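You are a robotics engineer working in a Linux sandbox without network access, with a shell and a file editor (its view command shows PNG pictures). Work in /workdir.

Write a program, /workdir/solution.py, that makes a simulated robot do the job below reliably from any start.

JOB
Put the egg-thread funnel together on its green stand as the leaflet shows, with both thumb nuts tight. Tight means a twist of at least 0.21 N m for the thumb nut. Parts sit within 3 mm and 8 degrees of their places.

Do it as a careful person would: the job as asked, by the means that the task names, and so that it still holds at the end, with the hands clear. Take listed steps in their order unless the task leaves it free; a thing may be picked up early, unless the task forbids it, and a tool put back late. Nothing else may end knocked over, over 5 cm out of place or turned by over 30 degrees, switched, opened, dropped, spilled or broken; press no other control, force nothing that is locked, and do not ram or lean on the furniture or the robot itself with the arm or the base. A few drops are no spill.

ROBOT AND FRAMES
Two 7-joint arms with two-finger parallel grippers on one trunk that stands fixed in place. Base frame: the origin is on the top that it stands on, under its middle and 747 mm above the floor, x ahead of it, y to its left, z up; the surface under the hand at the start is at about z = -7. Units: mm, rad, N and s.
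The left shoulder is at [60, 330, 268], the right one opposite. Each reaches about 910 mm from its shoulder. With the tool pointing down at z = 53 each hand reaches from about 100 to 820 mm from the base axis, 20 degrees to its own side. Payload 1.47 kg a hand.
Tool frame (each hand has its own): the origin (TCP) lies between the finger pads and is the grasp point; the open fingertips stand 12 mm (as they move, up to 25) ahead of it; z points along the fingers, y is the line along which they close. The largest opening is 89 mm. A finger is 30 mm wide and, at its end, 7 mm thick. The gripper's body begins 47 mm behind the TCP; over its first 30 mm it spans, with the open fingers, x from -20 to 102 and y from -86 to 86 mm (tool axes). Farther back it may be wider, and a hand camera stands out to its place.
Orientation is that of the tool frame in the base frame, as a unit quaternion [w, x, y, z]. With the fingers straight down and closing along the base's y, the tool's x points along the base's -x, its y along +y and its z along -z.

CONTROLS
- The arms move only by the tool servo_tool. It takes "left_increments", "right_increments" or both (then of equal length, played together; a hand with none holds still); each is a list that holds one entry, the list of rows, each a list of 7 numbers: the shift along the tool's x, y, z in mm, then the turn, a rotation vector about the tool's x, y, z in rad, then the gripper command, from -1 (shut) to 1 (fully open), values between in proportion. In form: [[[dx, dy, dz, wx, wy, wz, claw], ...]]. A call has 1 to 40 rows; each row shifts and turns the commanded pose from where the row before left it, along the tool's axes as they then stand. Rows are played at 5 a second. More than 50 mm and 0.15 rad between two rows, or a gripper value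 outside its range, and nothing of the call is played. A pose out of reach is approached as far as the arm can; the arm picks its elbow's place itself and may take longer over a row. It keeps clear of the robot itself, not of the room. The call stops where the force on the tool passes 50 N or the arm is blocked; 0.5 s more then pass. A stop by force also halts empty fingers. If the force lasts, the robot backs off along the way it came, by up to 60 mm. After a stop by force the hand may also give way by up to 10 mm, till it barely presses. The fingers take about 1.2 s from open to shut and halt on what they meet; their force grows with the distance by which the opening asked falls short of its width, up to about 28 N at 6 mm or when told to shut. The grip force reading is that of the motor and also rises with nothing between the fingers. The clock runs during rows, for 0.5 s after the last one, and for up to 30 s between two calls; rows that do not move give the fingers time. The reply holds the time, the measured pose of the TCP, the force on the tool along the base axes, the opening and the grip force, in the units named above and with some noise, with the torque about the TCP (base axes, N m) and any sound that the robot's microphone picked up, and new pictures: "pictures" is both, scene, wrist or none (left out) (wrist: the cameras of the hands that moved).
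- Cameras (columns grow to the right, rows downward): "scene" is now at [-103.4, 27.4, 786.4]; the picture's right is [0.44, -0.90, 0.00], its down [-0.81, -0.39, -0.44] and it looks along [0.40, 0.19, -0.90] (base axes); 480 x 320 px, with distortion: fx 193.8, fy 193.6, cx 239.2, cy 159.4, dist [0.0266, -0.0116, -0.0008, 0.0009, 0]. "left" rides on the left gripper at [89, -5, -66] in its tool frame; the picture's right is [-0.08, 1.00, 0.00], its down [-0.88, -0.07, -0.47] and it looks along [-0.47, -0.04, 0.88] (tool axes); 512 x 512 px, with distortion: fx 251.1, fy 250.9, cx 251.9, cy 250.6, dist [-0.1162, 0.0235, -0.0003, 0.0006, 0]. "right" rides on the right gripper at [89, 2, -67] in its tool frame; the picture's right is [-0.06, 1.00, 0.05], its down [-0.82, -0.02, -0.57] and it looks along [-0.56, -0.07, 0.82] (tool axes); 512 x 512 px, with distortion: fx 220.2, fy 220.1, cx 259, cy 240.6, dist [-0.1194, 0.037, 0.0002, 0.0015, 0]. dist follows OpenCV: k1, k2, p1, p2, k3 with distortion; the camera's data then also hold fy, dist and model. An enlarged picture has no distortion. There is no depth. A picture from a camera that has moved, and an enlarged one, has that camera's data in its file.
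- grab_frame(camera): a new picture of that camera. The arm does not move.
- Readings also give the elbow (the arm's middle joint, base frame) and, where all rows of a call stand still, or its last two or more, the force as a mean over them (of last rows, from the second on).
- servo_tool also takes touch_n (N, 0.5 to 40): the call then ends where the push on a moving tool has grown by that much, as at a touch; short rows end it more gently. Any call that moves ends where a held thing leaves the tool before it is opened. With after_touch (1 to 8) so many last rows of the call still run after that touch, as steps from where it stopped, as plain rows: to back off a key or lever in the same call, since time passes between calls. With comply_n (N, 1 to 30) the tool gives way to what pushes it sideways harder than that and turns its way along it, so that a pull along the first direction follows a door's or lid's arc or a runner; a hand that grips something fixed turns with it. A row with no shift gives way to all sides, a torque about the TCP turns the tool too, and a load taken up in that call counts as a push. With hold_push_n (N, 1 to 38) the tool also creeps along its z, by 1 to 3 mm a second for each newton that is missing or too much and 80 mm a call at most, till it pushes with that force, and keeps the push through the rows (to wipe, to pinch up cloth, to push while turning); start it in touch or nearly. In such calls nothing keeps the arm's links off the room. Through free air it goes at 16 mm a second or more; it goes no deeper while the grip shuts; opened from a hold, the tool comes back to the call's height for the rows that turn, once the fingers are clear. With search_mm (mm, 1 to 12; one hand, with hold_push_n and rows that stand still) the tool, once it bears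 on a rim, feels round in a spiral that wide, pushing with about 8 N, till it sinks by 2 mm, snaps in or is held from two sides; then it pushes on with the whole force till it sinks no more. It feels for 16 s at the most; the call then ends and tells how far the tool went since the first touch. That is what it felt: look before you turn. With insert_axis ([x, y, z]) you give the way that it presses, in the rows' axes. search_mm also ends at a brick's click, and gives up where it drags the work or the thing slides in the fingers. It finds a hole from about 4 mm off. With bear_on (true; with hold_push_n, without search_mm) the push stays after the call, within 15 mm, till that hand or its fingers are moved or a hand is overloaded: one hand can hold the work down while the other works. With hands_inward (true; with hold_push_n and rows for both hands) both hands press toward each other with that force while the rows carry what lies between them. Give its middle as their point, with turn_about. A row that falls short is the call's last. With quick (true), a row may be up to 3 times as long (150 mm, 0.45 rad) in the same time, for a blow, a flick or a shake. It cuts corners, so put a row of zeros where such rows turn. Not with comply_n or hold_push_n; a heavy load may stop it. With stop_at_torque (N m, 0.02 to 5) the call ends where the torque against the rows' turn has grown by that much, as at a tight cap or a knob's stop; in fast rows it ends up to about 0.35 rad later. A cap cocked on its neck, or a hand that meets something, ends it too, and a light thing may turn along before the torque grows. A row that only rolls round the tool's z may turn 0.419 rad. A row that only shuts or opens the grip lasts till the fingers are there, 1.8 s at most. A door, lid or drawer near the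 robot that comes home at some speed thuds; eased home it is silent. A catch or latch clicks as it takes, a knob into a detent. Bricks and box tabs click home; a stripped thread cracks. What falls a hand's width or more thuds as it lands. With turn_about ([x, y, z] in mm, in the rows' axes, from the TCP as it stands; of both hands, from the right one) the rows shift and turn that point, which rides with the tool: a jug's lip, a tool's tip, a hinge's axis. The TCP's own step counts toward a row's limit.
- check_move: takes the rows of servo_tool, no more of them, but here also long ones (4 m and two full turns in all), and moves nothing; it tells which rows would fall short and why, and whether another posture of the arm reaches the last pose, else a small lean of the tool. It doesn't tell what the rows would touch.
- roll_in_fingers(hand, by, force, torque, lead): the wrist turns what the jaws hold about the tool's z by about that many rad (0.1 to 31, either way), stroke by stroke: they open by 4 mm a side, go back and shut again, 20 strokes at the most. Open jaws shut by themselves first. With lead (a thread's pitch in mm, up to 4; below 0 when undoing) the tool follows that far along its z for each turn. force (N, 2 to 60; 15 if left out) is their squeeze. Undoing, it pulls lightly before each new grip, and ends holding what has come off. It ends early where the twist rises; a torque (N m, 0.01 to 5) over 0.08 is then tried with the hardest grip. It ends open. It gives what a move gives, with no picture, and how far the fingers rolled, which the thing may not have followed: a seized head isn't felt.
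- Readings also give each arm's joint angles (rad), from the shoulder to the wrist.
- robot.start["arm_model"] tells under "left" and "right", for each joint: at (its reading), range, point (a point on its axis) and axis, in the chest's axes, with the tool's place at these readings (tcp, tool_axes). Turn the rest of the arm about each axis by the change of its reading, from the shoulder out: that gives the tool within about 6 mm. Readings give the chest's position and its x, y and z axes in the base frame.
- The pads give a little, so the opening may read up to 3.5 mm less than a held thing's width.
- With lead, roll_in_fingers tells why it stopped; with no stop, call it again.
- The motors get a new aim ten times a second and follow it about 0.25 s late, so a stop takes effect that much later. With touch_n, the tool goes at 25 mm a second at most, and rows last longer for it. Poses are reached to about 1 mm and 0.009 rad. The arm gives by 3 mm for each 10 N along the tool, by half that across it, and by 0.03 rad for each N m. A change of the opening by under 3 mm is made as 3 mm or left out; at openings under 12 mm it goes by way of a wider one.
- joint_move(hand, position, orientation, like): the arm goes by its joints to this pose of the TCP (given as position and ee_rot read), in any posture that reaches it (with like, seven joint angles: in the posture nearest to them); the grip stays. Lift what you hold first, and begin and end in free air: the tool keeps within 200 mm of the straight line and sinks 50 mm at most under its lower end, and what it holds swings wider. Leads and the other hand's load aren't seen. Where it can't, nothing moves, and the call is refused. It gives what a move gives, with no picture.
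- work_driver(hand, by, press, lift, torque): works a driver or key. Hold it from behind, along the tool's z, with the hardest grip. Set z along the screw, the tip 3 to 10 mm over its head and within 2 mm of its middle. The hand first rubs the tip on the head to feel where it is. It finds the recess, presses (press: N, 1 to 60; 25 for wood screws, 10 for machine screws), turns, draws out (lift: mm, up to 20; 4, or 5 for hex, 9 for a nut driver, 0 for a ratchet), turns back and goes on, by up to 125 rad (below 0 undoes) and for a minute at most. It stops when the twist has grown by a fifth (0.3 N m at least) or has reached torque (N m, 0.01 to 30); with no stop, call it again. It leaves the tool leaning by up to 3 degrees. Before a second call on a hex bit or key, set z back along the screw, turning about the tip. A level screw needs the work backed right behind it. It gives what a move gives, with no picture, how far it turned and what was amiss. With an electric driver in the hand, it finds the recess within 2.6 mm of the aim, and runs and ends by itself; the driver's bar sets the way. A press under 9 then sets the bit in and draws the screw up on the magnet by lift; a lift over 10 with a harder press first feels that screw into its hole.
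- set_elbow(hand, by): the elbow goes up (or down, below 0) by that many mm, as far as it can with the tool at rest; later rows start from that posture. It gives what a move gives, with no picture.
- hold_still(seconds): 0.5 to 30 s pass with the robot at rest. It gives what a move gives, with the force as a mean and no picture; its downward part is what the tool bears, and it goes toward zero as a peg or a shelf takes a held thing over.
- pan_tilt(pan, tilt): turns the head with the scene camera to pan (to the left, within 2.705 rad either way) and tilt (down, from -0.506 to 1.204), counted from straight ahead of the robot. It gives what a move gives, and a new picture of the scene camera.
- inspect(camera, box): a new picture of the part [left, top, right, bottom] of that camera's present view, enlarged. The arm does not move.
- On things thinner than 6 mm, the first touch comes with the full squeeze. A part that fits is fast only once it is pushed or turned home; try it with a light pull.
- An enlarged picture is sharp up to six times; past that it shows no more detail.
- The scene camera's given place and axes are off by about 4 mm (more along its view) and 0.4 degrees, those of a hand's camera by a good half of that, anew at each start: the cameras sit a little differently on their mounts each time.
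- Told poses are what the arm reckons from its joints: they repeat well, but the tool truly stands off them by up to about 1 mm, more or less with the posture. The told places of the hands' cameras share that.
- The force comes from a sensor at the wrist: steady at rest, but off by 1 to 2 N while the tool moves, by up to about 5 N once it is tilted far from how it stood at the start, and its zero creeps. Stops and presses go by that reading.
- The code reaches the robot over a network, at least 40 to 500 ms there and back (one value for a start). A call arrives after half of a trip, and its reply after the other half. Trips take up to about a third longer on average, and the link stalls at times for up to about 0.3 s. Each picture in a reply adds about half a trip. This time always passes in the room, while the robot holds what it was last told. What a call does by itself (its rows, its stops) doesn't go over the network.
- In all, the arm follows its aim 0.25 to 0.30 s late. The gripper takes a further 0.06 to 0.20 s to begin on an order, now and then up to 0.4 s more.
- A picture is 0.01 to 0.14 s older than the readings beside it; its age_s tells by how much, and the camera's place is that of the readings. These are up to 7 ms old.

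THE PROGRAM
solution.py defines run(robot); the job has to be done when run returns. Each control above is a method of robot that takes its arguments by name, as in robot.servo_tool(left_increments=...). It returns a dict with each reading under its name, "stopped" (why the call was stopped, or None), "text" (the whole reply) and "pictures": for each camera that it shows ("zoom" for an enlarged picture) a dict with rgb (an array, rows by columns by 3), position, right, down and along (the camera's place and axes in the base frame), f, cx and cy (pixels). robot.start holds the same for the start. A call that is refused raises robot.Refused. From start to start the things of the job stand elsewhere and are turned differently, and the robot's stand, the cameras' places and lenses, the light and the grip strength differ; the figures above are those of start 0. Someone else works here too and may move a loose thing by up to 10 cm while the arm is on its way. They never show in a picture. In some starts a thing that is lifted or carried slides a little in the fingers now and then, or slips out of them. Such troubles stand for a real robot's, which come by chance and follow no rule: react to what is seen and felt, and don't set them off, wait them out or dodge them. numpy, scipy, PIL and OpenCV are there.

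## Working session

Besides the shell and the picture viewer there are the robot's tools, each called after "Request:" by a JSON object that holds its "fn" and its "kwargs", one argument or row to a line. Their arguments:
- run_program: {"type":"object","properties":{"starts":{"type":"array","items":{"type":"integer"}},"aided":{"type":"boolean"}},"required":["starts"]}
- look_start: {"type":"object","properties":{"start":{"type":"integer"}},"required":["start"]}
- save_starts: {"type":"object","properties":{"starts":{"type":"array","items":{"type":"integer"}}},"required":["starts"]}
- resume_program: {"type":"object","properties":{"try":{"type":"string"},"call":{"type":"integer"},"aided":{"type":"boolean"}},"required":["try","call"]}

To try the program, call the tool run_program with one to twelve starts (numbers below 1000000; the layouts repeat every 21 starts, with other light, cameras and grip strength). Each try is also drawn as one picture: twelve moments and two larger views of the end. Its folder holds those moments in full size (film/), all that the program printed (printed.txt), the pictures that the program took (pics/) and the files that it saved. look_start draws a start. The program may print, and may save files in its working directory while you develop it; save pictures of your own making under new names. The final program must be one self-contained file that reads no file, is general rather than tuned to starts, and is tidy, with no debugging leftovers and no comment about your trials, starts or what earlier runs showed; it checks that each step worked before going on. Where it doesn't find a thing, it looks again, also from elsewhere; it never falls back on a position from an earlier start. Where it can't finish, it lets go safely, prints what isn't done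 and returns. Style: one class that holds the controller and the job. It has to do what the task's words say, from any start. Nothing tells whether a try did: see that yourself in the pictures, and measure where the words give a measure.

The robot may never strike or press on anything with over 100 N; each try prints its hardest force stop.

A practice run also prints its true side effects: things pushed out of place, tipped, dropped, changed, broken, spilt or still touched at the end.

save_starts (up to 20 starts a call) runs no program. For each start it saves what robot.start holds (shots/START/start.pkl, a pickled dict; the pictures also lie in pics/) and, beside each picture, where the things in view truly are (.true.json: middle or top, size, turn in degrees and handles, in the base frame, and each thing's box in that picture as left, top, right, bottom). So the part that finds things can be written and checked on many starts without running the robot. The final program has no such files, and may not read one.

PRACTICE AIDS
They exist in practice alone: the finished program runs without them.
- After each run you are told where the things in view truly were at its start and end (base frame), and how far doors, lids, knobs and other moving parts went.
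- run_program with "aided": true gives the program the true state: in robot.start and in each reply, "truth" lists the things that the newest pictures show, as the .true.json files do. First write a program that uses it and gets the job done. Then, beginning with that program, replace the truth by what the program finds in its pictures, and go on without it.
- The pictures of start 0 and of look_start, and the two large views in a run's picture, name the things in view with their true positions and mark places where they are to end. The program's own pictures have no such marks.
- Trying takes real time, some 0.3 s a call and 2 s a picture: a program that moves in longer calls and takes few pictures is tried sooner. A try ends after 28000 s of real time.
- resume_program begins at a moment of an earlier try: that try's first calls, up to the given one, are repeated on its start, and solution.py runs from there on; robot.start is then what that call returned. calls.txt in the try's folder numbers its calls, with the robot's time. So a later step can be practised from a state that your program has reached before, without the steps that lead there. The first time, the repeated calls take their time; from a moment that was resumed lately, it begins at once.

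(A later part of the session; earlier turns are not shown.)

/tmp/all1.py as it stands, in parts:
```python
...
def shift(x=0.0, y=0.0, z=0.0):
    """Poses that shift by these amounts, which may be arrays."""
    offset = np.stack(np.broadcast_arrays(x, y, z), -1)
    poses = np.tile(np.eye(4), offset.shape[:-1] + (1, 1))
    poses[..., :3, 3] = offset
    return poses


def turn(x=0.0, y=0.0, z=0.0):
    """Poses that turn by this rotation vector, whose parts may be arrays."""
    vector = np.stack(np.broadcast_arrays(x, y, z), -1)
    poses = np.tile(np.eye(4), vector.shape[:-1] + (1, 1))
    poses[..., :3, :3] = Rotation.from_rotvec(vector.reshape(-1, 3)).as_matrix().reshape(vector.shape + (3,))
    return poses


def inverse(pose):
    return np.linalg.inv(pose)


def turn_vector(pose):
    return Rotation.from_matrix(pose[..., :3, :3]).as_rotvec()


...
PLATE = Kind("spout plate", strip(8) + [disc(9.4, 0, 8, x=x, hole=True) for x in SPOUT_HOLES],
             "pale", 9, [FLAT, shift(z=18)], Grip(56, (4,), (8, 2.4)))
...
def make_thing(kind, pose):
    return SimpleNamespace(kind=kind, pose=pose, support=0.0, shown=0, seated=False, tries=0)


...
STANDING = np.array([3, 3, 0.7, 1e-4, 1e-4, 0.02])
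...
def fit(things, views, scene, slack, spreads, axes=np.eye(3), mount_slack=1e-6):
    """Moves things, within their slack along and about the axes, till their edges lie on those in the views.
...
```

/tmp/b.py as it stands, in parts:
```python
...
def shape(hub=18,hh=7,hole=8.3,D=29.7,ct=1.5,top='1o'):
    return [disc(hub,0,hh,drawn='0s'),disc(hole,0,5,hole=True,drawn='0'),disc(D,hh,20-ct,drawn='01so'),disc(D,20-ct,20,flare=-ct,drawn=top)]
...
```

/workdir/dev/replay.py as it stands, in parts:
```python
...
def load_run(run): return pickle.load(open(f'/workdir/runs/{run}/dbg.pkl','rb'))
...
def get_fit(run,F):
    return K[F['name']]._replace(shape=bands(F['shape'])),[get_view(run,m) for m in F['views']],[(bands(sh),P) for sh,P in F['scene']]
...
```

View /tmp/a.png

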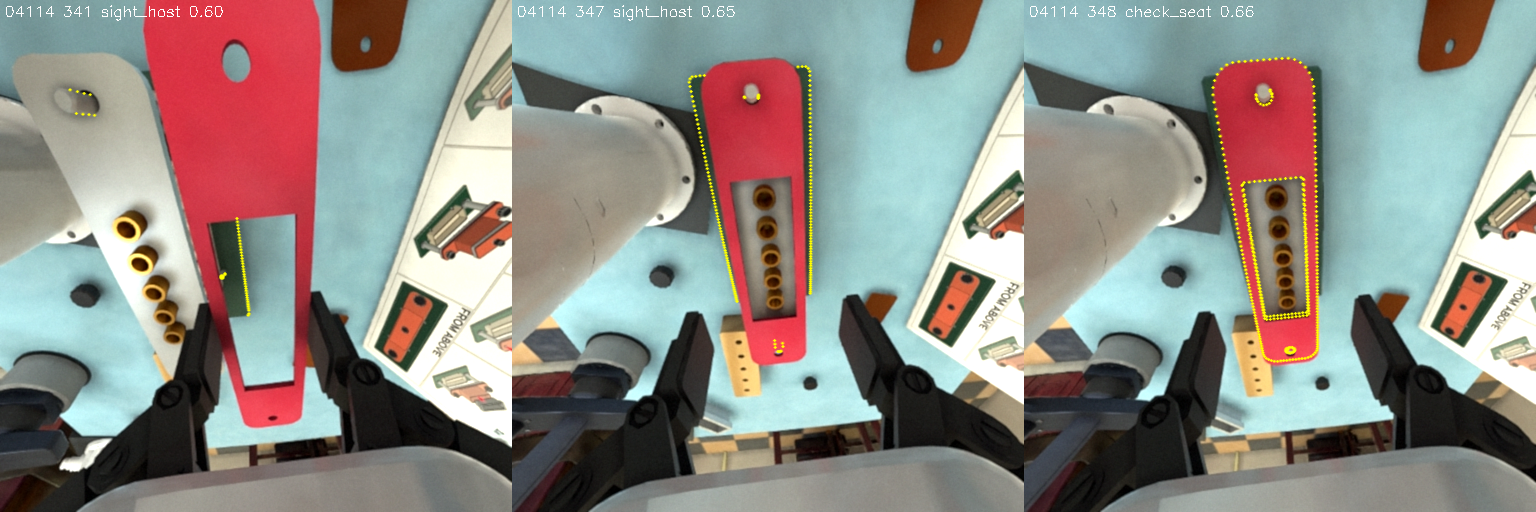

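```bash
cd /workdir && export OMP_NUM_THREADS=1 OPENBLAS_NUM_THREADS=1 && cat > dev/t_host.py <<'E'
exec(open('/workdir/dev/replay.py').read())
R={}
for f in sorted(glob.glob('/workdir/runs/0[234]*/dbg.pkl')):
    run=f.split('/')[3]
    if int(run[:3]) not in (27,28,34,41): continue
    D=load_run(run); Fs=[F for F in D['fits'] if F['who']=='sight_host' and F['name']=='stand']
    early=[F for F in Fs if not any(abs(P[2,3]-F['before'][2,3]-95)<4 and sh[0][0]==244 for sh,P in F['scene'])]
    if not early: continue
    ref=early[-1]['after']; es=np.array([np.r_[(inverse(ref)@F['after'])[:3,3],turn_vector(inverse(ref)@F['after'])[2]] for F in early[-4:]]); m=np.median(es,0); ref=ref@shift(*m[:3])@turn(z=m[3])
    for F in Fs:
        if any(F is e for e in early) or not F['views'][0]['loads']: continue
        ld=F['views'][0]['loads'][0][0]; name='nut' if ld[0][0]<30 else 'gasket' if ld[0][4]==4 else 'funnel'
        if name=='nut': continue
        kind,views,scene=get_fit(run,F); out=[]
        noplate=[(sh,P) for sh,P in scene if not(abs(P[2,3]-F['before'][2,3]-95)<4 and sh[0][0]==244)]
        both=kind._replace(shape=kind.shape+[b._replace(z0=b.z0+95,z1=b.z1+95) for b in PLATE.shape[:1]])
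        for vn,k,sc,sl in (('old',kind,scene,STANDING),('stiff',kind,scene,[3,3,.7,1e-4,1e-4,.004]),('stiff2',kind,scene,[1.5,1.5,.4,1e-4,1e-4,.003]),('both',both,noplate,STANDING),('bothstiff',both,noplate,[2,2,.5,1e-4,1e-4,.005])):
            th=make_thing(k,F['before']); fit([th],views,sc,np.array(sl),(3,1.5,0.8,0.4)); E=inverse(ref)@th.pose
            e=np.r_[E[:2,3],106*turn_vector(E)[2]]; R.setdefault(vn,[]).append(e); out.append('%s %d'%(e.round(1),th.shown))
        print(run,F['n'],name,len(views),*out,sep=' | ')
for k,v in R.items(): v=np.array(v); print(k,np.sqrt((v**2).mean(0)),np.sort(np.hypot(v[:,0],abs(v[:,1])+abs(v[:,2])))[-6:])
E
python dev/t_host.py
```

```text
027_start17 | 334 | gasket | 2 | [-0.1 -0.2 -0.3] 135 | [-0.1 -0.1  0. ] 136 | [-0.1 -0.2  0. ] 136 | [-0.2 -0.6  0.3] 265 | [-0.3 -0.5  0.1] 265
027_start17 | 367 | funnel | 2 | [-0.2 -0.1  0.3] 119 | [-0.2 -0.1  0.2] 118 | [-0.2 -0.1  0.2] 118 | [-1.   0.7 -1.1] 186 | [-0.9  1.2 -0.2] 176
027_start19 | 348 | gasket | 2 | [1.2 0.1 0.5] 133 | [ 1.1 -0.   1.3] 132 | [ 1.1 -0.1  1.3] 132 | [1.7 0.1 0.5] 262 | [1.2 0.1 0.8] 261
027_start19 | 372 | funnel | 2 | [1.  0.2 0.3] 107 | [1.  0.2 0.1] 109 | [1.  0.2 0. ] 109 | [ 0.8  1.1 -0.7] 162 | [ 1.   0.8 -0.1] 158
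027_start7 | 335 | gasket | 2 | [ 0.9  0.  -0.5] 137 | [0.2 0.1 0.4] 136 | [ 0.2 -0.   0.3] 136 | [ 0.9 -0.8  0.1] 275 | [ 1.  -0.8  0.1] 275
027_start7 | 369 | funnel | 2 | [-0.5 -0.1 -0.1] 109 | [-0.5 -0.1 -0.1] 109 | [-0.5 -0.1 -0.1] 109 | [-0.8 -0.4  0.4] 183 | [-0.8 -0.5  0.2] 180
028_start0 | 445 | gasket | 2 | [ 0.3 -0.1 -0.2] 140 | [0.2 0.  0.4] 135 | [ 0.3 -0.1  0.4] 135 | [ 1.2 -0.4  0.2] 310 | [ 1.1 -0.4  0.3] 309
028_start0 | 472 | funnel | 2 | [-0.  -0.   0.1] 112 | [ 0. -0. -0.] 111 | [ 0.  -0.  -0.1] 111 | [ 0.   0.2 -0.2] 165 | [ 0.   0.2 -0.2] 165
028_start7 | 407 | gasket | 2 | [-0.   0.2  0.4] 127 | [-0.   0.   0.1] 126 | [0.  0.  0.1] 126 | [-0.1 -0.2  0.2] 232 | [-0.1 -0.2  0.2] 232
028_start7 | 433 | funnel | 2 | [ 0.1  0.3 -0.3] 113 | [ 0.1  0.3 -0. ] 114 | [0.1 0.3 0. ] 114 | [ 0.   0.7 -0.6] 145 | [ 0.1  0.8 -0.3] 146
034_start1 | 347 | gasket | 2 | [ 0.2 -0.1 -0.1] 128 | [ 0.2 -0.1 -0.3] 128 | [ 0.3 -0.1 -0.3] 128 | [ 0.  -0.4  0.1] 240 | [ 0.1 -0.4 -0.1] 240
034_start1 | 374 | funnel | 2 | [ 0.1 -0.  -0.2] 104 | [ 0.1 -0.  -0.1] 106 | [ 0.1 -0.  -0.1] 106 | [ 0.1  0.4 -1.2] 152 | [ 0.2  0.8 -0.4] 153
034_start11 | 287 | gasket | 1 | [0.6 0.4 1.2] 50 | [0.4 0.7 0. ] 53 | [0.5 0.5 0. ] 55 | [ 1.2 -0.1  0.6] 121 | [ 1.2 -0.3  0.3] 121
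034_start11 | 310 | funnel | 1 | [0.5 0.9 0.3] 52 | [0.5 0.9 0.2] 52 | [0.5 0.8 0.2] 52 | [ 0.3  1.2 -0. ] 81 | [0.3 1.2 0.1] 80
034_start13 | 293 | gasket | 2 | [-0.2 -0.3 -0.4] 140 | [-0.3 -0.3 -0.5] 139 | [-0.  -0.3 -0.6] 140 | [-0.2 -0.  -0.6] 284 | [-0.2 -0.  -0.6] 284
034_start13 | 320 | funnel | 2 | [-0.2 -0.2 -0.1] 112 | [-0.2 -0.2 -0.2] 112 | [-0.3 -0.2 -0.2] 112 | [-0.8 -0.8  0.5] 180 | [-0.3 -0.9  0.1] 165
034_start14 | 284 | gasket | 1 | [-0.3 -0.2  1.3] 59 | [ 0.  -0.6  0.2] 61 | [ 0.  -0.4  0.1] 61 | [-0.3 -0.4  0.5] 135 | [-0.3 -0.3  0.3] 135
034_start14 | 308 | funnel | 1 | [-0.3 -0.4  1.5] 57 | [ 0.1 -1.1  0.5] 50 | [ 0.1 -1.   0.5] 51 | [-0.1 -0.5  1.3] 82 | [ 0.  -0.3  0.9] 83
034_start16 | 322 | gasket | 2 | [ 0.5  0.6 -0.7] 136 | [0.5 0.5 0.3] 134 | [0.4 0.8 0.3] 136 | [0.7 0.8 0.1] 273 | [0.7 0.8 0.2] 274
034_start16 | 346 | funnel | 2 | [0.4 0.4 0.4] 108 | [0.4 0.6 0.2] 107 | [0.4 0.5 0.1] 107 | [1.2 1.1 0.9] 158 | [1.1 1.1 0.3] 158
034_start3 | 361 | gasket | 2 | [-0.   0.2  0.1] 124 | [-0.   0.2  0.2] 124 | [-0.   0.2  0.2] 124 | [0.  0.8 0.2] 237 | [0.  0.8 0.2] 238
034_start3 | 385 | funnel | 2 | [-0.   0.6  0.3] 111 | [-0.   0.5  0. ] 111 | [-0.   0.5  0. ] 111 | [ 0.5 -0.4 -0.9] 179 | [ 0.3 -0.6 -0.5] 179
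041_start10 | 327 | gasket | 2 | [-0.  -0.  -0.3] 143 | [-0.  -0.  -0.1] 143 | [-0.1  0.  -0. ] 145 | [-0.   0.5  0.1] 319 | [-0.   0.5  0.1] 319
041_start10 | 353 | funnel | 2 | [ 0.   0.5 -0.1] 110 | [ 0.   0.5 -0.1] 111 | [ 0.   0.5 -0.1] 111 | [0.  0.2 0.1] 161 | [-0.   0.1  0.1] 160
041_start12 | 348 | gasket | 2 | [ 0.  -0.3 -0.3] 135 | [ 0.1 -0.3 -0.6] 133 | [ 0.2 -0.4 -0.6] 133 | [ 0.6 -0.6 -0.4] 311 | [ 0.7 -0.7 -0.5] 312
041_start12 | 358 | gasket | 2 | [ 0.  -0.7 -0.1] 129 | [-0.  -0.7 -0.2] 129 | [-0.  -0.7 -0.2] 129 | [ 0.6 -1.1 -0.5] 310 | [ 0.6 -1.1 -0.5] 310
041_start12 | 406 | funnel | 2 | [ 0.1 -0.5 -0. ] 108 | [ 0.1 -0.5  0. ] 108 | [ 0.1 -0.5  0. ] 108 | [ 0.5 -0.2  0.2] 158 | [ 0.5 -0.1  0.2] 158
041_start14 | 341 | gasket | 1 | [-0.3 -0.3 -1.7] 58 | [-0.6 -0.8 -0.3] 59 | [-0.6 -0.5 -0.2] 59 | [-1.4  0.4 -0.5] 133 | [-1.3  0.8 -0.3] 135
041_start18 | 305 | gasket | 2 | [0.2 0.1 0.7] 141 | [ 0.3  0.1 -0.2] 140 | [ 0.2  0.1 -0.2] 140 | [ 0.3 -0.5  0.2] 287 | [ 0.3 -0.5  0.1] 285
041_start18 | 329 | funnel | 2 | [0.1 0.  0.2] 107 | [0.1 0.  0.2] 107 | [0.1 0.1 0.2] 108 | [-0.8  0.7 -0.5] 153 | [-0.6  0.9 -0. ] 150
041_start2 | 327 | gasket | 2 | [-0.1 -0.3 -0.1] 132 | [-0.5 -0.4  0.9] 138 | [-0.6 -0.5  0.9] 137 | [-0.5 -0.3  0.4] 300 | [-0.5 -0.3  0.5] 302
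041_start2 | 369 | funnel | 2 | [ 0.1 -0.  -0. ] 113 | [ 0.1 -0.1 -0. ] 113 | [ 0.1 -0.1 -0. ] 113 | [ 0.  -0.1  0.1] 141 | [ 0.  -0.2  0. ] 141
041_start4 | 323 | gasket | 2 | [-0.9  0.1 -0.2] 133 | [-0.9  0.1 -0. ] 133 | [ 0.3  0.  -0.1] 135 | [ 0.1 -0.5 -0.2] 250 | [ 0.3 -0.5 -0.2] 250
041_start4 | 349 | funnel | 2 | [-0.9  0.3 -0. ] 110 | [-0.9  0.3  0. ] 110 | [-0.9  0.2  0. ] 110 | [-0.9 -0.1 -0.4] 167 | [-0.9 -0.2 -0.2] 168
041_start4 | 358 | funnel | 2 | [-1.2  0.1  0.1] 114 | [-1.2  0.1  0. ] 113 | [-1.2  0.1 -0. ] 113 | [-1.1  0.   0.1] 167 | [-1.1 -0.   0. ] 165
old [0.48 0.33 0.57] [1.31 1.43 1.58 1.72 1.97 2.02]
stiff [0.45 0.42 0.35] [1.17 1.21 1.21 1.45 1.61 1.71]
stiff2 [0.43 0.38 0.36] [1.12 1.17 1.19 1.51 1.52 1.83]
both [0.71 0.59 0.53] [1.75 1.77 1.8  1.94 2.03 2.24]
bothstiff [0.67 0.64 0.33] [1.38 1.49 1.69 1.7  1.71 1.72]
```

```bash
cd /workdir && for f in runs/02[78]*/log.txt runs/034*/log.txt runs/041*/log.txt; do awk -v f=$f '/ seat gasket/{p=1; s=f" "$4" "$5} p&&/lower left/{s=s" | "$4" "$5" "$6$7$8} p&&/check_seat/{print s, $5,$6,$7,$8,$9,$10,$11; p=0}' $f; done
```

```text
runs/027_start17/log.txt p0 ^6 | 9.9 False [0.1,-0.2,-0.3] | 9.0 False [0.1,-0.7,0.3] | 8.9 False [0.4,-0.4,-0.1] | 0.1 True [-0.1,-0.3,-0.4] sup 0.69 moved [-0.7 -0.1 1.2] [-0.2
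runs/027_start19/log.txt p-0 ^6 | -0.2 True [-0.1,0.1,-0.3] sup 0.79 moved [-0.2 -0.2 0.1] [-0.3
runs/027_start7/log.txt p8 ^8 | 8.7 False [-0.9,0.0,-0.4] | 7.4 False [-0.9,-0.1,-0.3] | 6.7 False [-0.5,0.2,-0.4] | 5.8 False [-0.7,0.2,-0.4] | 5.0 False [-0.8,0.2,-0.5] sup 0.81 moved [0.6 0.3 0.2] [
runs/028_start0/log.txt p-0 ^6 | 8.2 False [0.0,-0.2,-0.3] sup 0.80 moved [ 0.5 -0.1 -0.3]
runs/028_start7/log.txt p-8 ^8 | -0.2 True [-0.7,-0.1,-0.3] sup 0.81 moved [-0.1 -0.3 1.1] [-0.2
runs/034_start1/log.txt p0 ^6 | -0.1 True [-0.4,0.0,-0.4] sup 0.72 moved [ 0.5 -0.9 0.4]
runs/034_start11/log.txt p-8 ^9 | 5.8 False [0.0,0.4,0.0] sup 0.77 moved [ 0.2 -0.2 0.3]
runs/034_start13/log.txt p-0 ^6 | 8.8 False [0.0,0.7,0.1] sup 0.84 moved [ 0.1 -0.3 0.4]
runs/034_start14/log.txt p-0 ^6 | 9.0 False [-0.6,0.0,0.0] sup 0.76 moved [ 0.8 -0. 0.4]
runs/034_start16/log.txt p0 ^6 | 9.6 False [-0.3,0.4,-1.2] sup 0.71 moved [-0.5 -0.1 0.9] [-0.6
runs/034_start3/log.txt p-0 ^8 | -0.0 True [0.4,-0.3,-1.3] sup 0.81 moved [ 0.1 -0.8 0.3]
runs/041_start10/log.txt p8 ^9 | -0.2 True [0.5,0.1,-0.2] sup 0.75 moved [-0.3 0.5 0.1] [-0.2
runs/041_start12/log.txt p7 ^3 | 0.6 True [0.5,-0.4,0.0] sup 0.82 moved [ 0.4 -0.6 0.1]
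runs/041_start14/log.txt p-0 ^6 | 8.9 False [-0.4,0.0,-0.3] sup 0.66 moved [-0.2 -0.6 7.1] [-1.9
runs/041_start18/log.txt p0 ^8 | 7.4 False [0.4,-0.6,-0.6] sup 0.75 moved [-0.2 -0.5 1.1] [-0.6
runs/041_start2/log.txt p-0 ^8 | 8.7 False [-0.1,0.2,-0.2] sup 0.77 moved [0.5 0.1 1. ]
runs/041_start4/log.txt p0 ^6 | 8.9 False [0.2,0.0,-0.7] sup 0.78 moved [-0.3 -0.7 0.7] [-0.2
```

```bash
cd /workdir && awk '/do_step thumb nut/{p=1} p' runs/041_start2/log.txt | cut -c1-190 | head -90
```

```text
376 do_step thumb nut t 575
376 pick thumb nut [ 221.6 -258.6    7.4] left p0 c2.6 w46 t 575
380   fit sight thumb nut sup 0.59 moved [-0.1 -0.5  0.2] [-0. -0.  0.] err [ 0.5 -0.1  0.5] tilt 0.0/0
380   fit sight thumb nut sup 0.58 moved [-0.1  0.3  0.5] [1.3 3.3 0. ] err [0.4 0.2 1. ] tilt 3.6/0
382   fit sight thumb nut sup 0.64 moved [-0.2  0.1  0.1] [ 0. -0.  0.] err [ 0.3 -0.   0.6] tilt 0.0/0
382   fit sight thumb nut sup 0.68 moved [-0.4 -1.2  1.4] [-19.8  38.6  54.6] err [-0.  -1.3  2. ] tilt 41.7/0
387 do_step thumb nut t 595
387 seat thumb nut p0 ^0 t 595
394   fit sight_host stand sup 0.75 moved [-0.3  0.1  0.1] [ 0.  -0.  -0.1] err [-0.3  0.7  0.3] tilt 0.0/0
395   fit sight_load thumb nut sup 0.73 moved [ 0.2 -0.7 -3.1] [-0.1 -0.   0. ] err [ 1.  -0.3  1.1] tilt 0.2/0
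397   lower left 10.2 False [-0.2, 0.0, 0.4] [-0.07, -0.06, 0.01]
399   roll [ 1 True [292.7  92.8 154.2] [ 1.2 -0.4 -0.4  2.6 -0.2  0.9 -2.1] [1.6, -6.4, -3.9] [0.19, 0.0, 0.01]
426 let_go w 0.0 f 22.0 z 119.2 t 692
428   ERROR the thumb nut didn't get tight
428 do_step thumb nut t 695
428 pick thumb nut [294.1  93.5 126.6] left p-0 c1.9 w46 t 695
431   fit sight thumb nut sup 0.63 moved [-1.6 -1.5 -1.9] [-0.  -0.  -0.1] err [ 0.5 -1.   3.7] tilt 0.2/0
433   fit sight thumb nut sup 0.65 moved [-0.2  0.2 -1.6] [-0.   0.   0.1] err [ 0.3 -0.7  2. ] tilt 0.2/0
486   ERROR the thumb nut isn't in the fingers
486 do_step thumb nut t 856
487 find_again thumb nut t 858
510   fit find_again thumb nut sup 0.31 moved [-1.9  0.6  0. ] [ 1.1 -1.  -0. ] err [-0.6  0.3  0.1] tilt 1.4/0
510   fit find_again thumb nut sup 0.32 moved [-0.   0.2  0.5] [ -1.6  -2.2 113.8] err [-0.6  0.4  0.6] tilt 1.5/0
510   adopt [('0.07', [141.0, 92.0, 8.0], False)] []
515   fit find_again thumb nut sup 0.48 moved [-0.4 -1.4  4.6] [-1.3  4.3  0. ] err [ 0.6 -1.  -3.3] tilt 4.5/180
515   fit find_again thumb nut sup 0.50 moved [0.1 0.5 4.4] [-159.5  -79.1   10.5] err [ 0.7 -0.5  1.2] tilt 176.6/180
515   adopt [('1.18', [368.0, -14.0, 18.0], True)] ['err [ 0.7 -0.5  1.2] tilt 176.6/180']
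515 pick thumb nut [143.3  91.5   7.4] right p0 c1.6 w46 t 916
519   fit sight thumb nut sup 0.58 moved [-0.3  0.4  0.2] [-0.  0. -0.] err [ 0.9 -0.1  0.5] tilt 0.0/0
519   fit sight thumb nut sup 0.58 moved [-0.1  0.3  0.6] [ 0.7  3.1 -0.1] err [0.8 0.2 1.1] tilt 3.2/0
521   fit sight thumb nut sup 0.62 moved [-0.1 -0.1  0.2] [ 0.  0. -0.] err [ 0.9 -0.2  0.7] tilt 0.0/0
521   fit sight thumb nut sup 0.64 moved [0.1 0.6 0.8] [ 1.9  0.6 -0. ] err [1.  0.4 1.5] tilt 2.0/0
526 do_step thumb nut t 937
526 seat thumb nut p-0 ^0 t 937
534   fit sight_host stand sup 0.75 moved [ 0.4 -0.5  0.2] [ 0.  -0.  -0.2] err [0.1 0.3 0.5] tilt 0.0/0
535   fit sight_load thumb nut sup 0.70 moved [-0.4  0.5  0.3] [ 0.4  0.2 -0. ] err [-0.4  0.7  1.9] tilt 0.4/0
537   lower left 10.8 False [-1.0, 0.5, -0.1] [-0.04, -0.13, 0.02]
543   roll [ 9 True [292.6  92.8 151.4] [1.1 0.1 0.  2.1 0.  0.9 1.4] [-1.9, 4.9, -0.3] [0.15, -0.05, 0.02]
575   roll [ 17 True [292.3  93.  148.2] [ 1.   0.1  0.1  2.1 -0.   0.9  1.4] [-2.5, 3.6, -0.3] [0.04, -0.04, 0.02]
595   STOP servo_tool stopped in row 11 (right hand): the torque grew by the amount asked; the commanded pose is now the measured one
595   roll [ 22 False [292.3  92.3 146.4] [ 0.8  0.1  0.2  2.1 -0.   0.9  0.2] [-1.2, 1.6, -0.5] [0.06, -0.01, -0.07]
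596   tighten [-0.18, -0.14, 0.28]
597   tighten [0.2, 0.12, 0.3]
598   tighten [-0.21, -0.29, 0.08]
599   tighten [-0.02, -0.04, 0.41]
599 let_go w 29.6 f 27.8 z 113.6 t 1123
602   fit sight_host stand sup 0.75 moved [-0.3  0.3 -0.1] [ 0.  0. -0.] err [-0.2  0.6  0.4] tilt 0.0/0
603   fit check_seat thumb nut sup 0.66 moved [0.9 0.1 1.1] [-0.7 -0.6 -0. ] err [0.5 0.3 1.5] tilt 0.9/0
603 do_step thumb nut t 1126
603 pick thumb nut [367.7 -13.5  18.2] left p65 c7.6 w46 t 1126
609   fit sight thumb nut sup 0.77 moved [0.1 2.4 0.3] [-1.2 -2.9  0. ] err [0.9 1.9 1.5] tilt 179.7/180
609   fit sight thumb nut sup 0.77 moved [0.  0.  0.1] [   0.  -179.8    0. ] err [0.9 1.9 1.5] tilt 179.8/180
611   fit sight thumb nut sup 0.77 moved [ 0.3 -0.2 -0.1] [-0.5 -0.6  0. ] err [1.1 1.8 1.4] tilt 179.4/180
611   fit sight thumb nut sup 0.77 moved [-0.   0.   0.1] [ -0.  179.7  -0.7] err [1.1 1.8 1.4] tilt 179.5/180
616 do_step thumb nut t 1166
616 lay_down left t 1166
621 let_go w 29.6 f 27.3 z 15.6 t 1177
623 pick thumb nut [ 415.4 -384.8   13.1] right p52 c1.1 w46 t 1180
632   fit sight thumb nut sup 0.76 moved [-2.9 -4.6 -0.3] [-4.4 -3.3 -0.7] err [ 1.5 -0.4  1.8] tilt 80.5/80
632   fit sight thumb nut sup 0.76 moved [-1.8  2.3  5.1] [ 36.6  74.4 -42.9] err [ 1.5 -0.4  2. ] tilt 80.5/80
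634   fit sight thumb nut sup 0.73 moved [-0.5  0.2  0. ] [-0.6  0.8 -0.2] err [ 1.  -0.3  1.8] tilt 80.5/80
634   fit sight thumb nut sup 0.73 moved [-1.8  2.3  5.2] [ 36.1  74.9 -43.7] err [ 1.  -0.3  2. ] tilt 80.6/80
639 do_step thumb nut t 1215
639 lay_down right t 1215
643 let_go w 29.6 f 27.7 z 0.6 t 1228
645 pick thumb nut [ 417.1 -386.3    7.4] right p-0 c3.9 w46 t 1231
648   fit sight thumb nut sup 0.58 moved [-1.4  0.3  0.2] [-0.  0. -0.] err [-0.4 -0.   0.5] tilt 0.0/0
648   fit sight thumb nut sup 0.59 moved [-0.  -0.4  0.8] [-1.6  1.5  0.1] err [-0.4 -0.4  1.3] tilt 2.2/0
650   fit sight thumb nut sup 0.62 moved [ 0.  -0.2  0.2] [ 0. -0. -0.] err [-0.3 -0.2  0.7] tilt 0.0/0
650   fit sight thumb nut sup 0.62 moved [ 0.1 -0.6  0.7] [-1.6  0.5 -0. ] err [-0.3 -0.8  1.4] tilt 1.6/0
655 do_step thumb nut t 1247
655 seat thumb nut p0 ^0 t 1247
665   fit sight_host stand sup 0.72 moved [ 0.2 -0.9  0. ] [-0.  -0.   0.2] err [-0.  -0.4  0.5] tilt 0.0/0
666   fit sight_load thumb nut sup 0.70 moved [ 0.   0.2 -2.3] [-1.1  0.1 -0. ] err [0.2 0.8 1.5] tilt 1.1/0
668   lower left 9.1 False [-0.8, 0.5, 0.1] [-0.03, -0.1, 0.01]
670   roll [ 1 True [314.6 302.8 152.4] [ 1.4  0.9 -0.4  1.   0.3  1.3  2.2] [-0.4, 2.8, -1.4] [-0.17, -0.23, 0.02]
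702   roll [ 9 True [314.3 303.5 148.5] [ 1.4  0.9 -0.4  1.1  0.3  1.2  2.2] [-1.9, 2.7, -0.2] [0.07, -0.09, 0.02]
726   STOP servo_tool stopped in row 10 (right hand): the torque grew by the amount asked; the commanded pose is now the measured one
726   roll [ 15 False [314.2 303.  145.3] [ 1.3  0.8 -0.2  1.1  0.1  1.2  0.9] [-1.7, -0.1, 0.2] [0.39, -0.11, -0.1]
727   tighten [0.38, -0.17, 0.17]
728   tighten [-0.2, -0.25, 0.27]
729   tighten [0.35, -0.18, 0.19]
730   tighten [-0.4, -0.17, 0.21]
731   tighten [0.34, -0.21, 0.24]
732   tighten [0.26, -0.24, 0.31]
736   STOP servo_tool stopped in row 2 (right hand): the torque grew by the amount asked; the commanded pose is now the measured one
736   roll [ 1 False [314.9 303.6 145.5] [ 1.1  0.8  0.1  1.1 -0.1  1.2 -0.2] [-1.1, 0.7, -0.2] [-0.04, 0.11, -0.38]
737   tighten [-0.09, -0.04, 0.31]
738   tighten [-0.03, -0.03, 0.47]
738 let_go w 29.9 f 28.0 z 110.2 t 1450
```

```bash
cd /workdir && awk '/do_step lid/{p=1} p' runs/041_start10/log.txt | cut -c1-250 | head -50; grep -B6 -A3 "ERROR no free way\|another posture" runs/041_start1[28]/log.txt runs/041_start4/log.txt | cut -c10-200
```

```text
593 do_step lid t 1118
593 pick lid [  67.5 -138.8    6. ] left p-0 c3.4 w36 t 1118
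599   fit sight lid sup 0.66 moved [ 0.8  0.  -0.3] [ 0.   0.  -0.2] err [ 0.3  0.2 -0.3] tilt 0.0/0
601   fit sight lid sup 0.58 moved [ 0.9  0.2 -0.1] [-0.   0.   0.5] err [ 1.1  0.4 -0.4] tilt 0.0/0
606 do_step lid t 1144
606 seat lid p-0 ^0 t 1144
607   STOP joint_move stopped (left hand): the held thing left the tool; the commanded pose is now the measured one
607   ERROR the left arm was stopped: stopped (left hand): the held thing left the tool; the commanded pose is now the measured one
607 do_step lid t 1151
608   ERROR the lid isn't in the fingers
608 do_step lid t 1153
608 find_again lid t 1153
630   fit find_again lid sup 0.75 moved [ 0.5  1.  -0.7] [-0.   2.  -0.2] err [ 0.4  1.8 -0.8] tilt 0.1/0
630   adopt [('1.78', [70.0, -137.0, 5.0], True)] ['err [ 0.4  1.8 -0.8] tilt 0.1/0']
630 pick lid [  70.3 -137.2    6.3] left p0 c3.6 w36 t 1193
638   fit sight lid sup 0.62 moved [ 0.4 -0.9 -0.3] [-0.   0.   0.1] err [0.7 0.9 0. ] tilt 0.0/0
640   fit sight lid sup 0.58 moved [ 1.   0.5 -0.1] [ 0.  0. -0.] err [ 1.7  1.4 -0.1] tilt 0.0/0
645 do_step lid t 1219
645 seat lid p0 ^0 t 1219
646   REFUSED joint_move it found no way there; nothing moved
646   REFUSED joint_move it found no way there; nothing moved
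647   REFUSED joint_move it found no way there; nothing moved
647   ERROR the left arm refuses its way
647 do_step lid t 1225
647 seat lid p0 ^0 t 1225
653   SHORT left hand out of reach, approached as far as the arm can: row 3 (row 3: the arm would meet the other arm; short by 10.0 mm and 0.0 rad)
653   ERROR the left hand fell short
653 do_step lid t 1233
653 seat lid p0 ^0 t 1233
662   fit sight_host sieve sup 0.79 moved [-0.2  0.7 -0.6] [ 0.  -0.   0.1] err [0.2 0.7 0.4] tilt 0.0/0
663   fit sight_load lid sup 0.81 moved [1.9 1.1 0.3] [ 0.2 -0.3 -0.1] err [0.1 0.2 0.4] tilt 0.4/0
665   lower left 1.4 False [-0.5, -0.3, 0.2] [0.06, -0.1, -0.02]
665 let_go w 20.1 f 27.9 z 170.9 t 1251
668   fit sight_host sieve sup 0.69 moved [ 0.2 -1.6  0.2] [ 0.  -0.  -0.1] err [ 0.3 -0.9  0.5] tilt 0.0/0
669   fit check_seat lid sup 0.73 moved [-0.6  0.6 -0.7] [ 0.3 -0.8  0.1] err [-0.2 -0.2 -0.2] tilt 0.9/0
669 leave left t 1254
670 leave right t 1257
start12/log.txt-242   lower left 0.4 True [0.2, 0.6, 1.1] [0.07, -0.16, 0.08]
start12/log.txt-242 let_go w 15.0 f 24.7 z 91.1 t 391
start12/log.txt-245   fit sight_host spout plate sup 0.71 moved [-0.4 -0.8  0.4] [0.  0.  0.9] err [ 1.2 -0.5 -0.3] tilt 0.0/0
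start12/log.txt-246   fit check_seat spout sup 0.76 moved [-0.8 -0.4  0.2] [ 0.   0.6 -0. ] err [0.4 0.1 0.4] tilt 0.6/0
start12/log.txt-246 do_step spout t 394
start12/log.txt-246 pick spout [  67.4 -155.7    0.1] left p64 c6.5 w32 t 394
start12/log.txt:247   ERROR no free way for the left arm
start12/log.txt-247 do_step spout t 397
start12/log.txt-247 pick spout [ 89.9 -65.4   0.1] left p64 c8.3 w32 t 397
start12/log.txt:248   ERROR no free way for the left arm
start12/log.txt-248 do_step spout t 412
start12/log.txt-248 pick spout [  67.4 -155.7    0.1] left p10 c7.0 w32 t 412
start12/log.txt-253   fit sight spout sup 0.64 moved [-0.3 -0.7 -0.2] [-0.   0.  -0.2] err [-1.  -0.4 -0.1] tilt 79.4/79

start12/log.txt-272   lower left -0.1 True [0.2, 0.4, 1.0] [0.06, -0.14, 0.05]
start12/log.txt-272 let_go w 15.0 f 24.8 z 86.3 t 457
start12/log.txt-275   fit sight_host spout plate sup 0.76 moved [ 0.1 -0.1 -0.2] [ 0.   0.  -0.5] err [ 0.7 -0.6 -0.6] tilt 0.0/0
start12/log.txt-276   fit check_seat spout sup 0.78 moved [-0.7 -0.8  0.1] [ 0.3 -0.2 -0. ] err [-0.5 -0.5  0.1] tilt 0.3/0
start12/log.txt-276 do_step spout t 460
start12/log.txt-276 pick spout [ 89.9 -65.4   0.1] left p48 c10.3 w32 t 460
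start12/log.txt:277   ERROR no free way for the left arm
start12/log.txt-277 do_step spout t 465
start12/log.txt-277 pick spout [ 89.9 -65.4   0.1] right p44 c5.6 w32 t 465
start12/log.txt-285   fit sight spout sup 0.68 moved [ 1.1  0.5 -0.1] [-0.   0.  -0.4] err [-0.   1.1  0.1] tilt 79.4/79

start18/log.txt-255 do_step spout t 419
start18/log.txt-255 pick spout [105.4 -12.8   4.5] left p29 c10.6 w32 t 419
start18/log.txt-260   fit sight spout sup 0.59 moved [ 2.1 -0.2 -0.1] [0.  0.  0.5] err [0.5 0.1 0.4] tilt 79.4/79
start18/log.txt-262   fit sight spout sup 0.00 moved [0. 0. 0.] [ 0. -0.  0.] err [0.5 0.1 0.4] tilt 79.4/79
start18/log.txt-267 do_step spout t 442
start18/log.txt-267 seat spout p72 ^16 t 442
start18/log.txt:267   ERROR no free way for the left arm
start18/log.txt-267 do_step spout t 442
start18/log.txt-267 seat spout p72 ^16 t 442
start18/log.txt:272   ERROR the left arm took another posture
start18/log.txt-272 do_step spout t 485
start18/log.txt-272 seat spout p72 ^16 t 485
start18/log.txt-277   fit sight_host spout plate sup 0.42 moved [-2.  -1.6 -0.2] [-0.   0.   0.1] err [-1.  -0.8 -0.2] tilt 0.0/0

start4/log.txt-207   lower left -0.8 True [0.3, -0.4, 0.0] [-0.02, 0.0, -0.01]
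start4/log.txt-207 let_go w 15.2 f 27.8 z 82.8 t 414
start4/log.txt-210   fit sight_host spout plate sup 0.84 moved [-0.1 -0.5  0.2] [ 0.  0. -0.] err [-0.7 -0.6 -0.6] tilt 0.0/0
start4/log.txt-211   fit check_seat spout sup 0.73 moved [-0.7  0.5 -0. ] [-0.6 -0.3  0. ] err [-0.8 -0.2 -0.1] tilt 0.7/0
start4/log.txt-211 do_step spout t 417
start4/log.txt-211 pick spout [  63.9 -172.3    2.7] left p64 c4.6 w32 t 417
start4/log.txt:214   ERROR no free way for the left arm
start4/log.txt-214 do_step spout t 428
start4/log.txt-214 pick spout [410.2 212.8   2.7] left p2 c5.6 w32 t 428
start4/log.txt-217   fit sight spout sup 0.69 moved [-0.9 -0.1 -0.2] [-0.   0.  -0.1] err [-0.8 -0.3 -0.4] tilt 79.4/78
```

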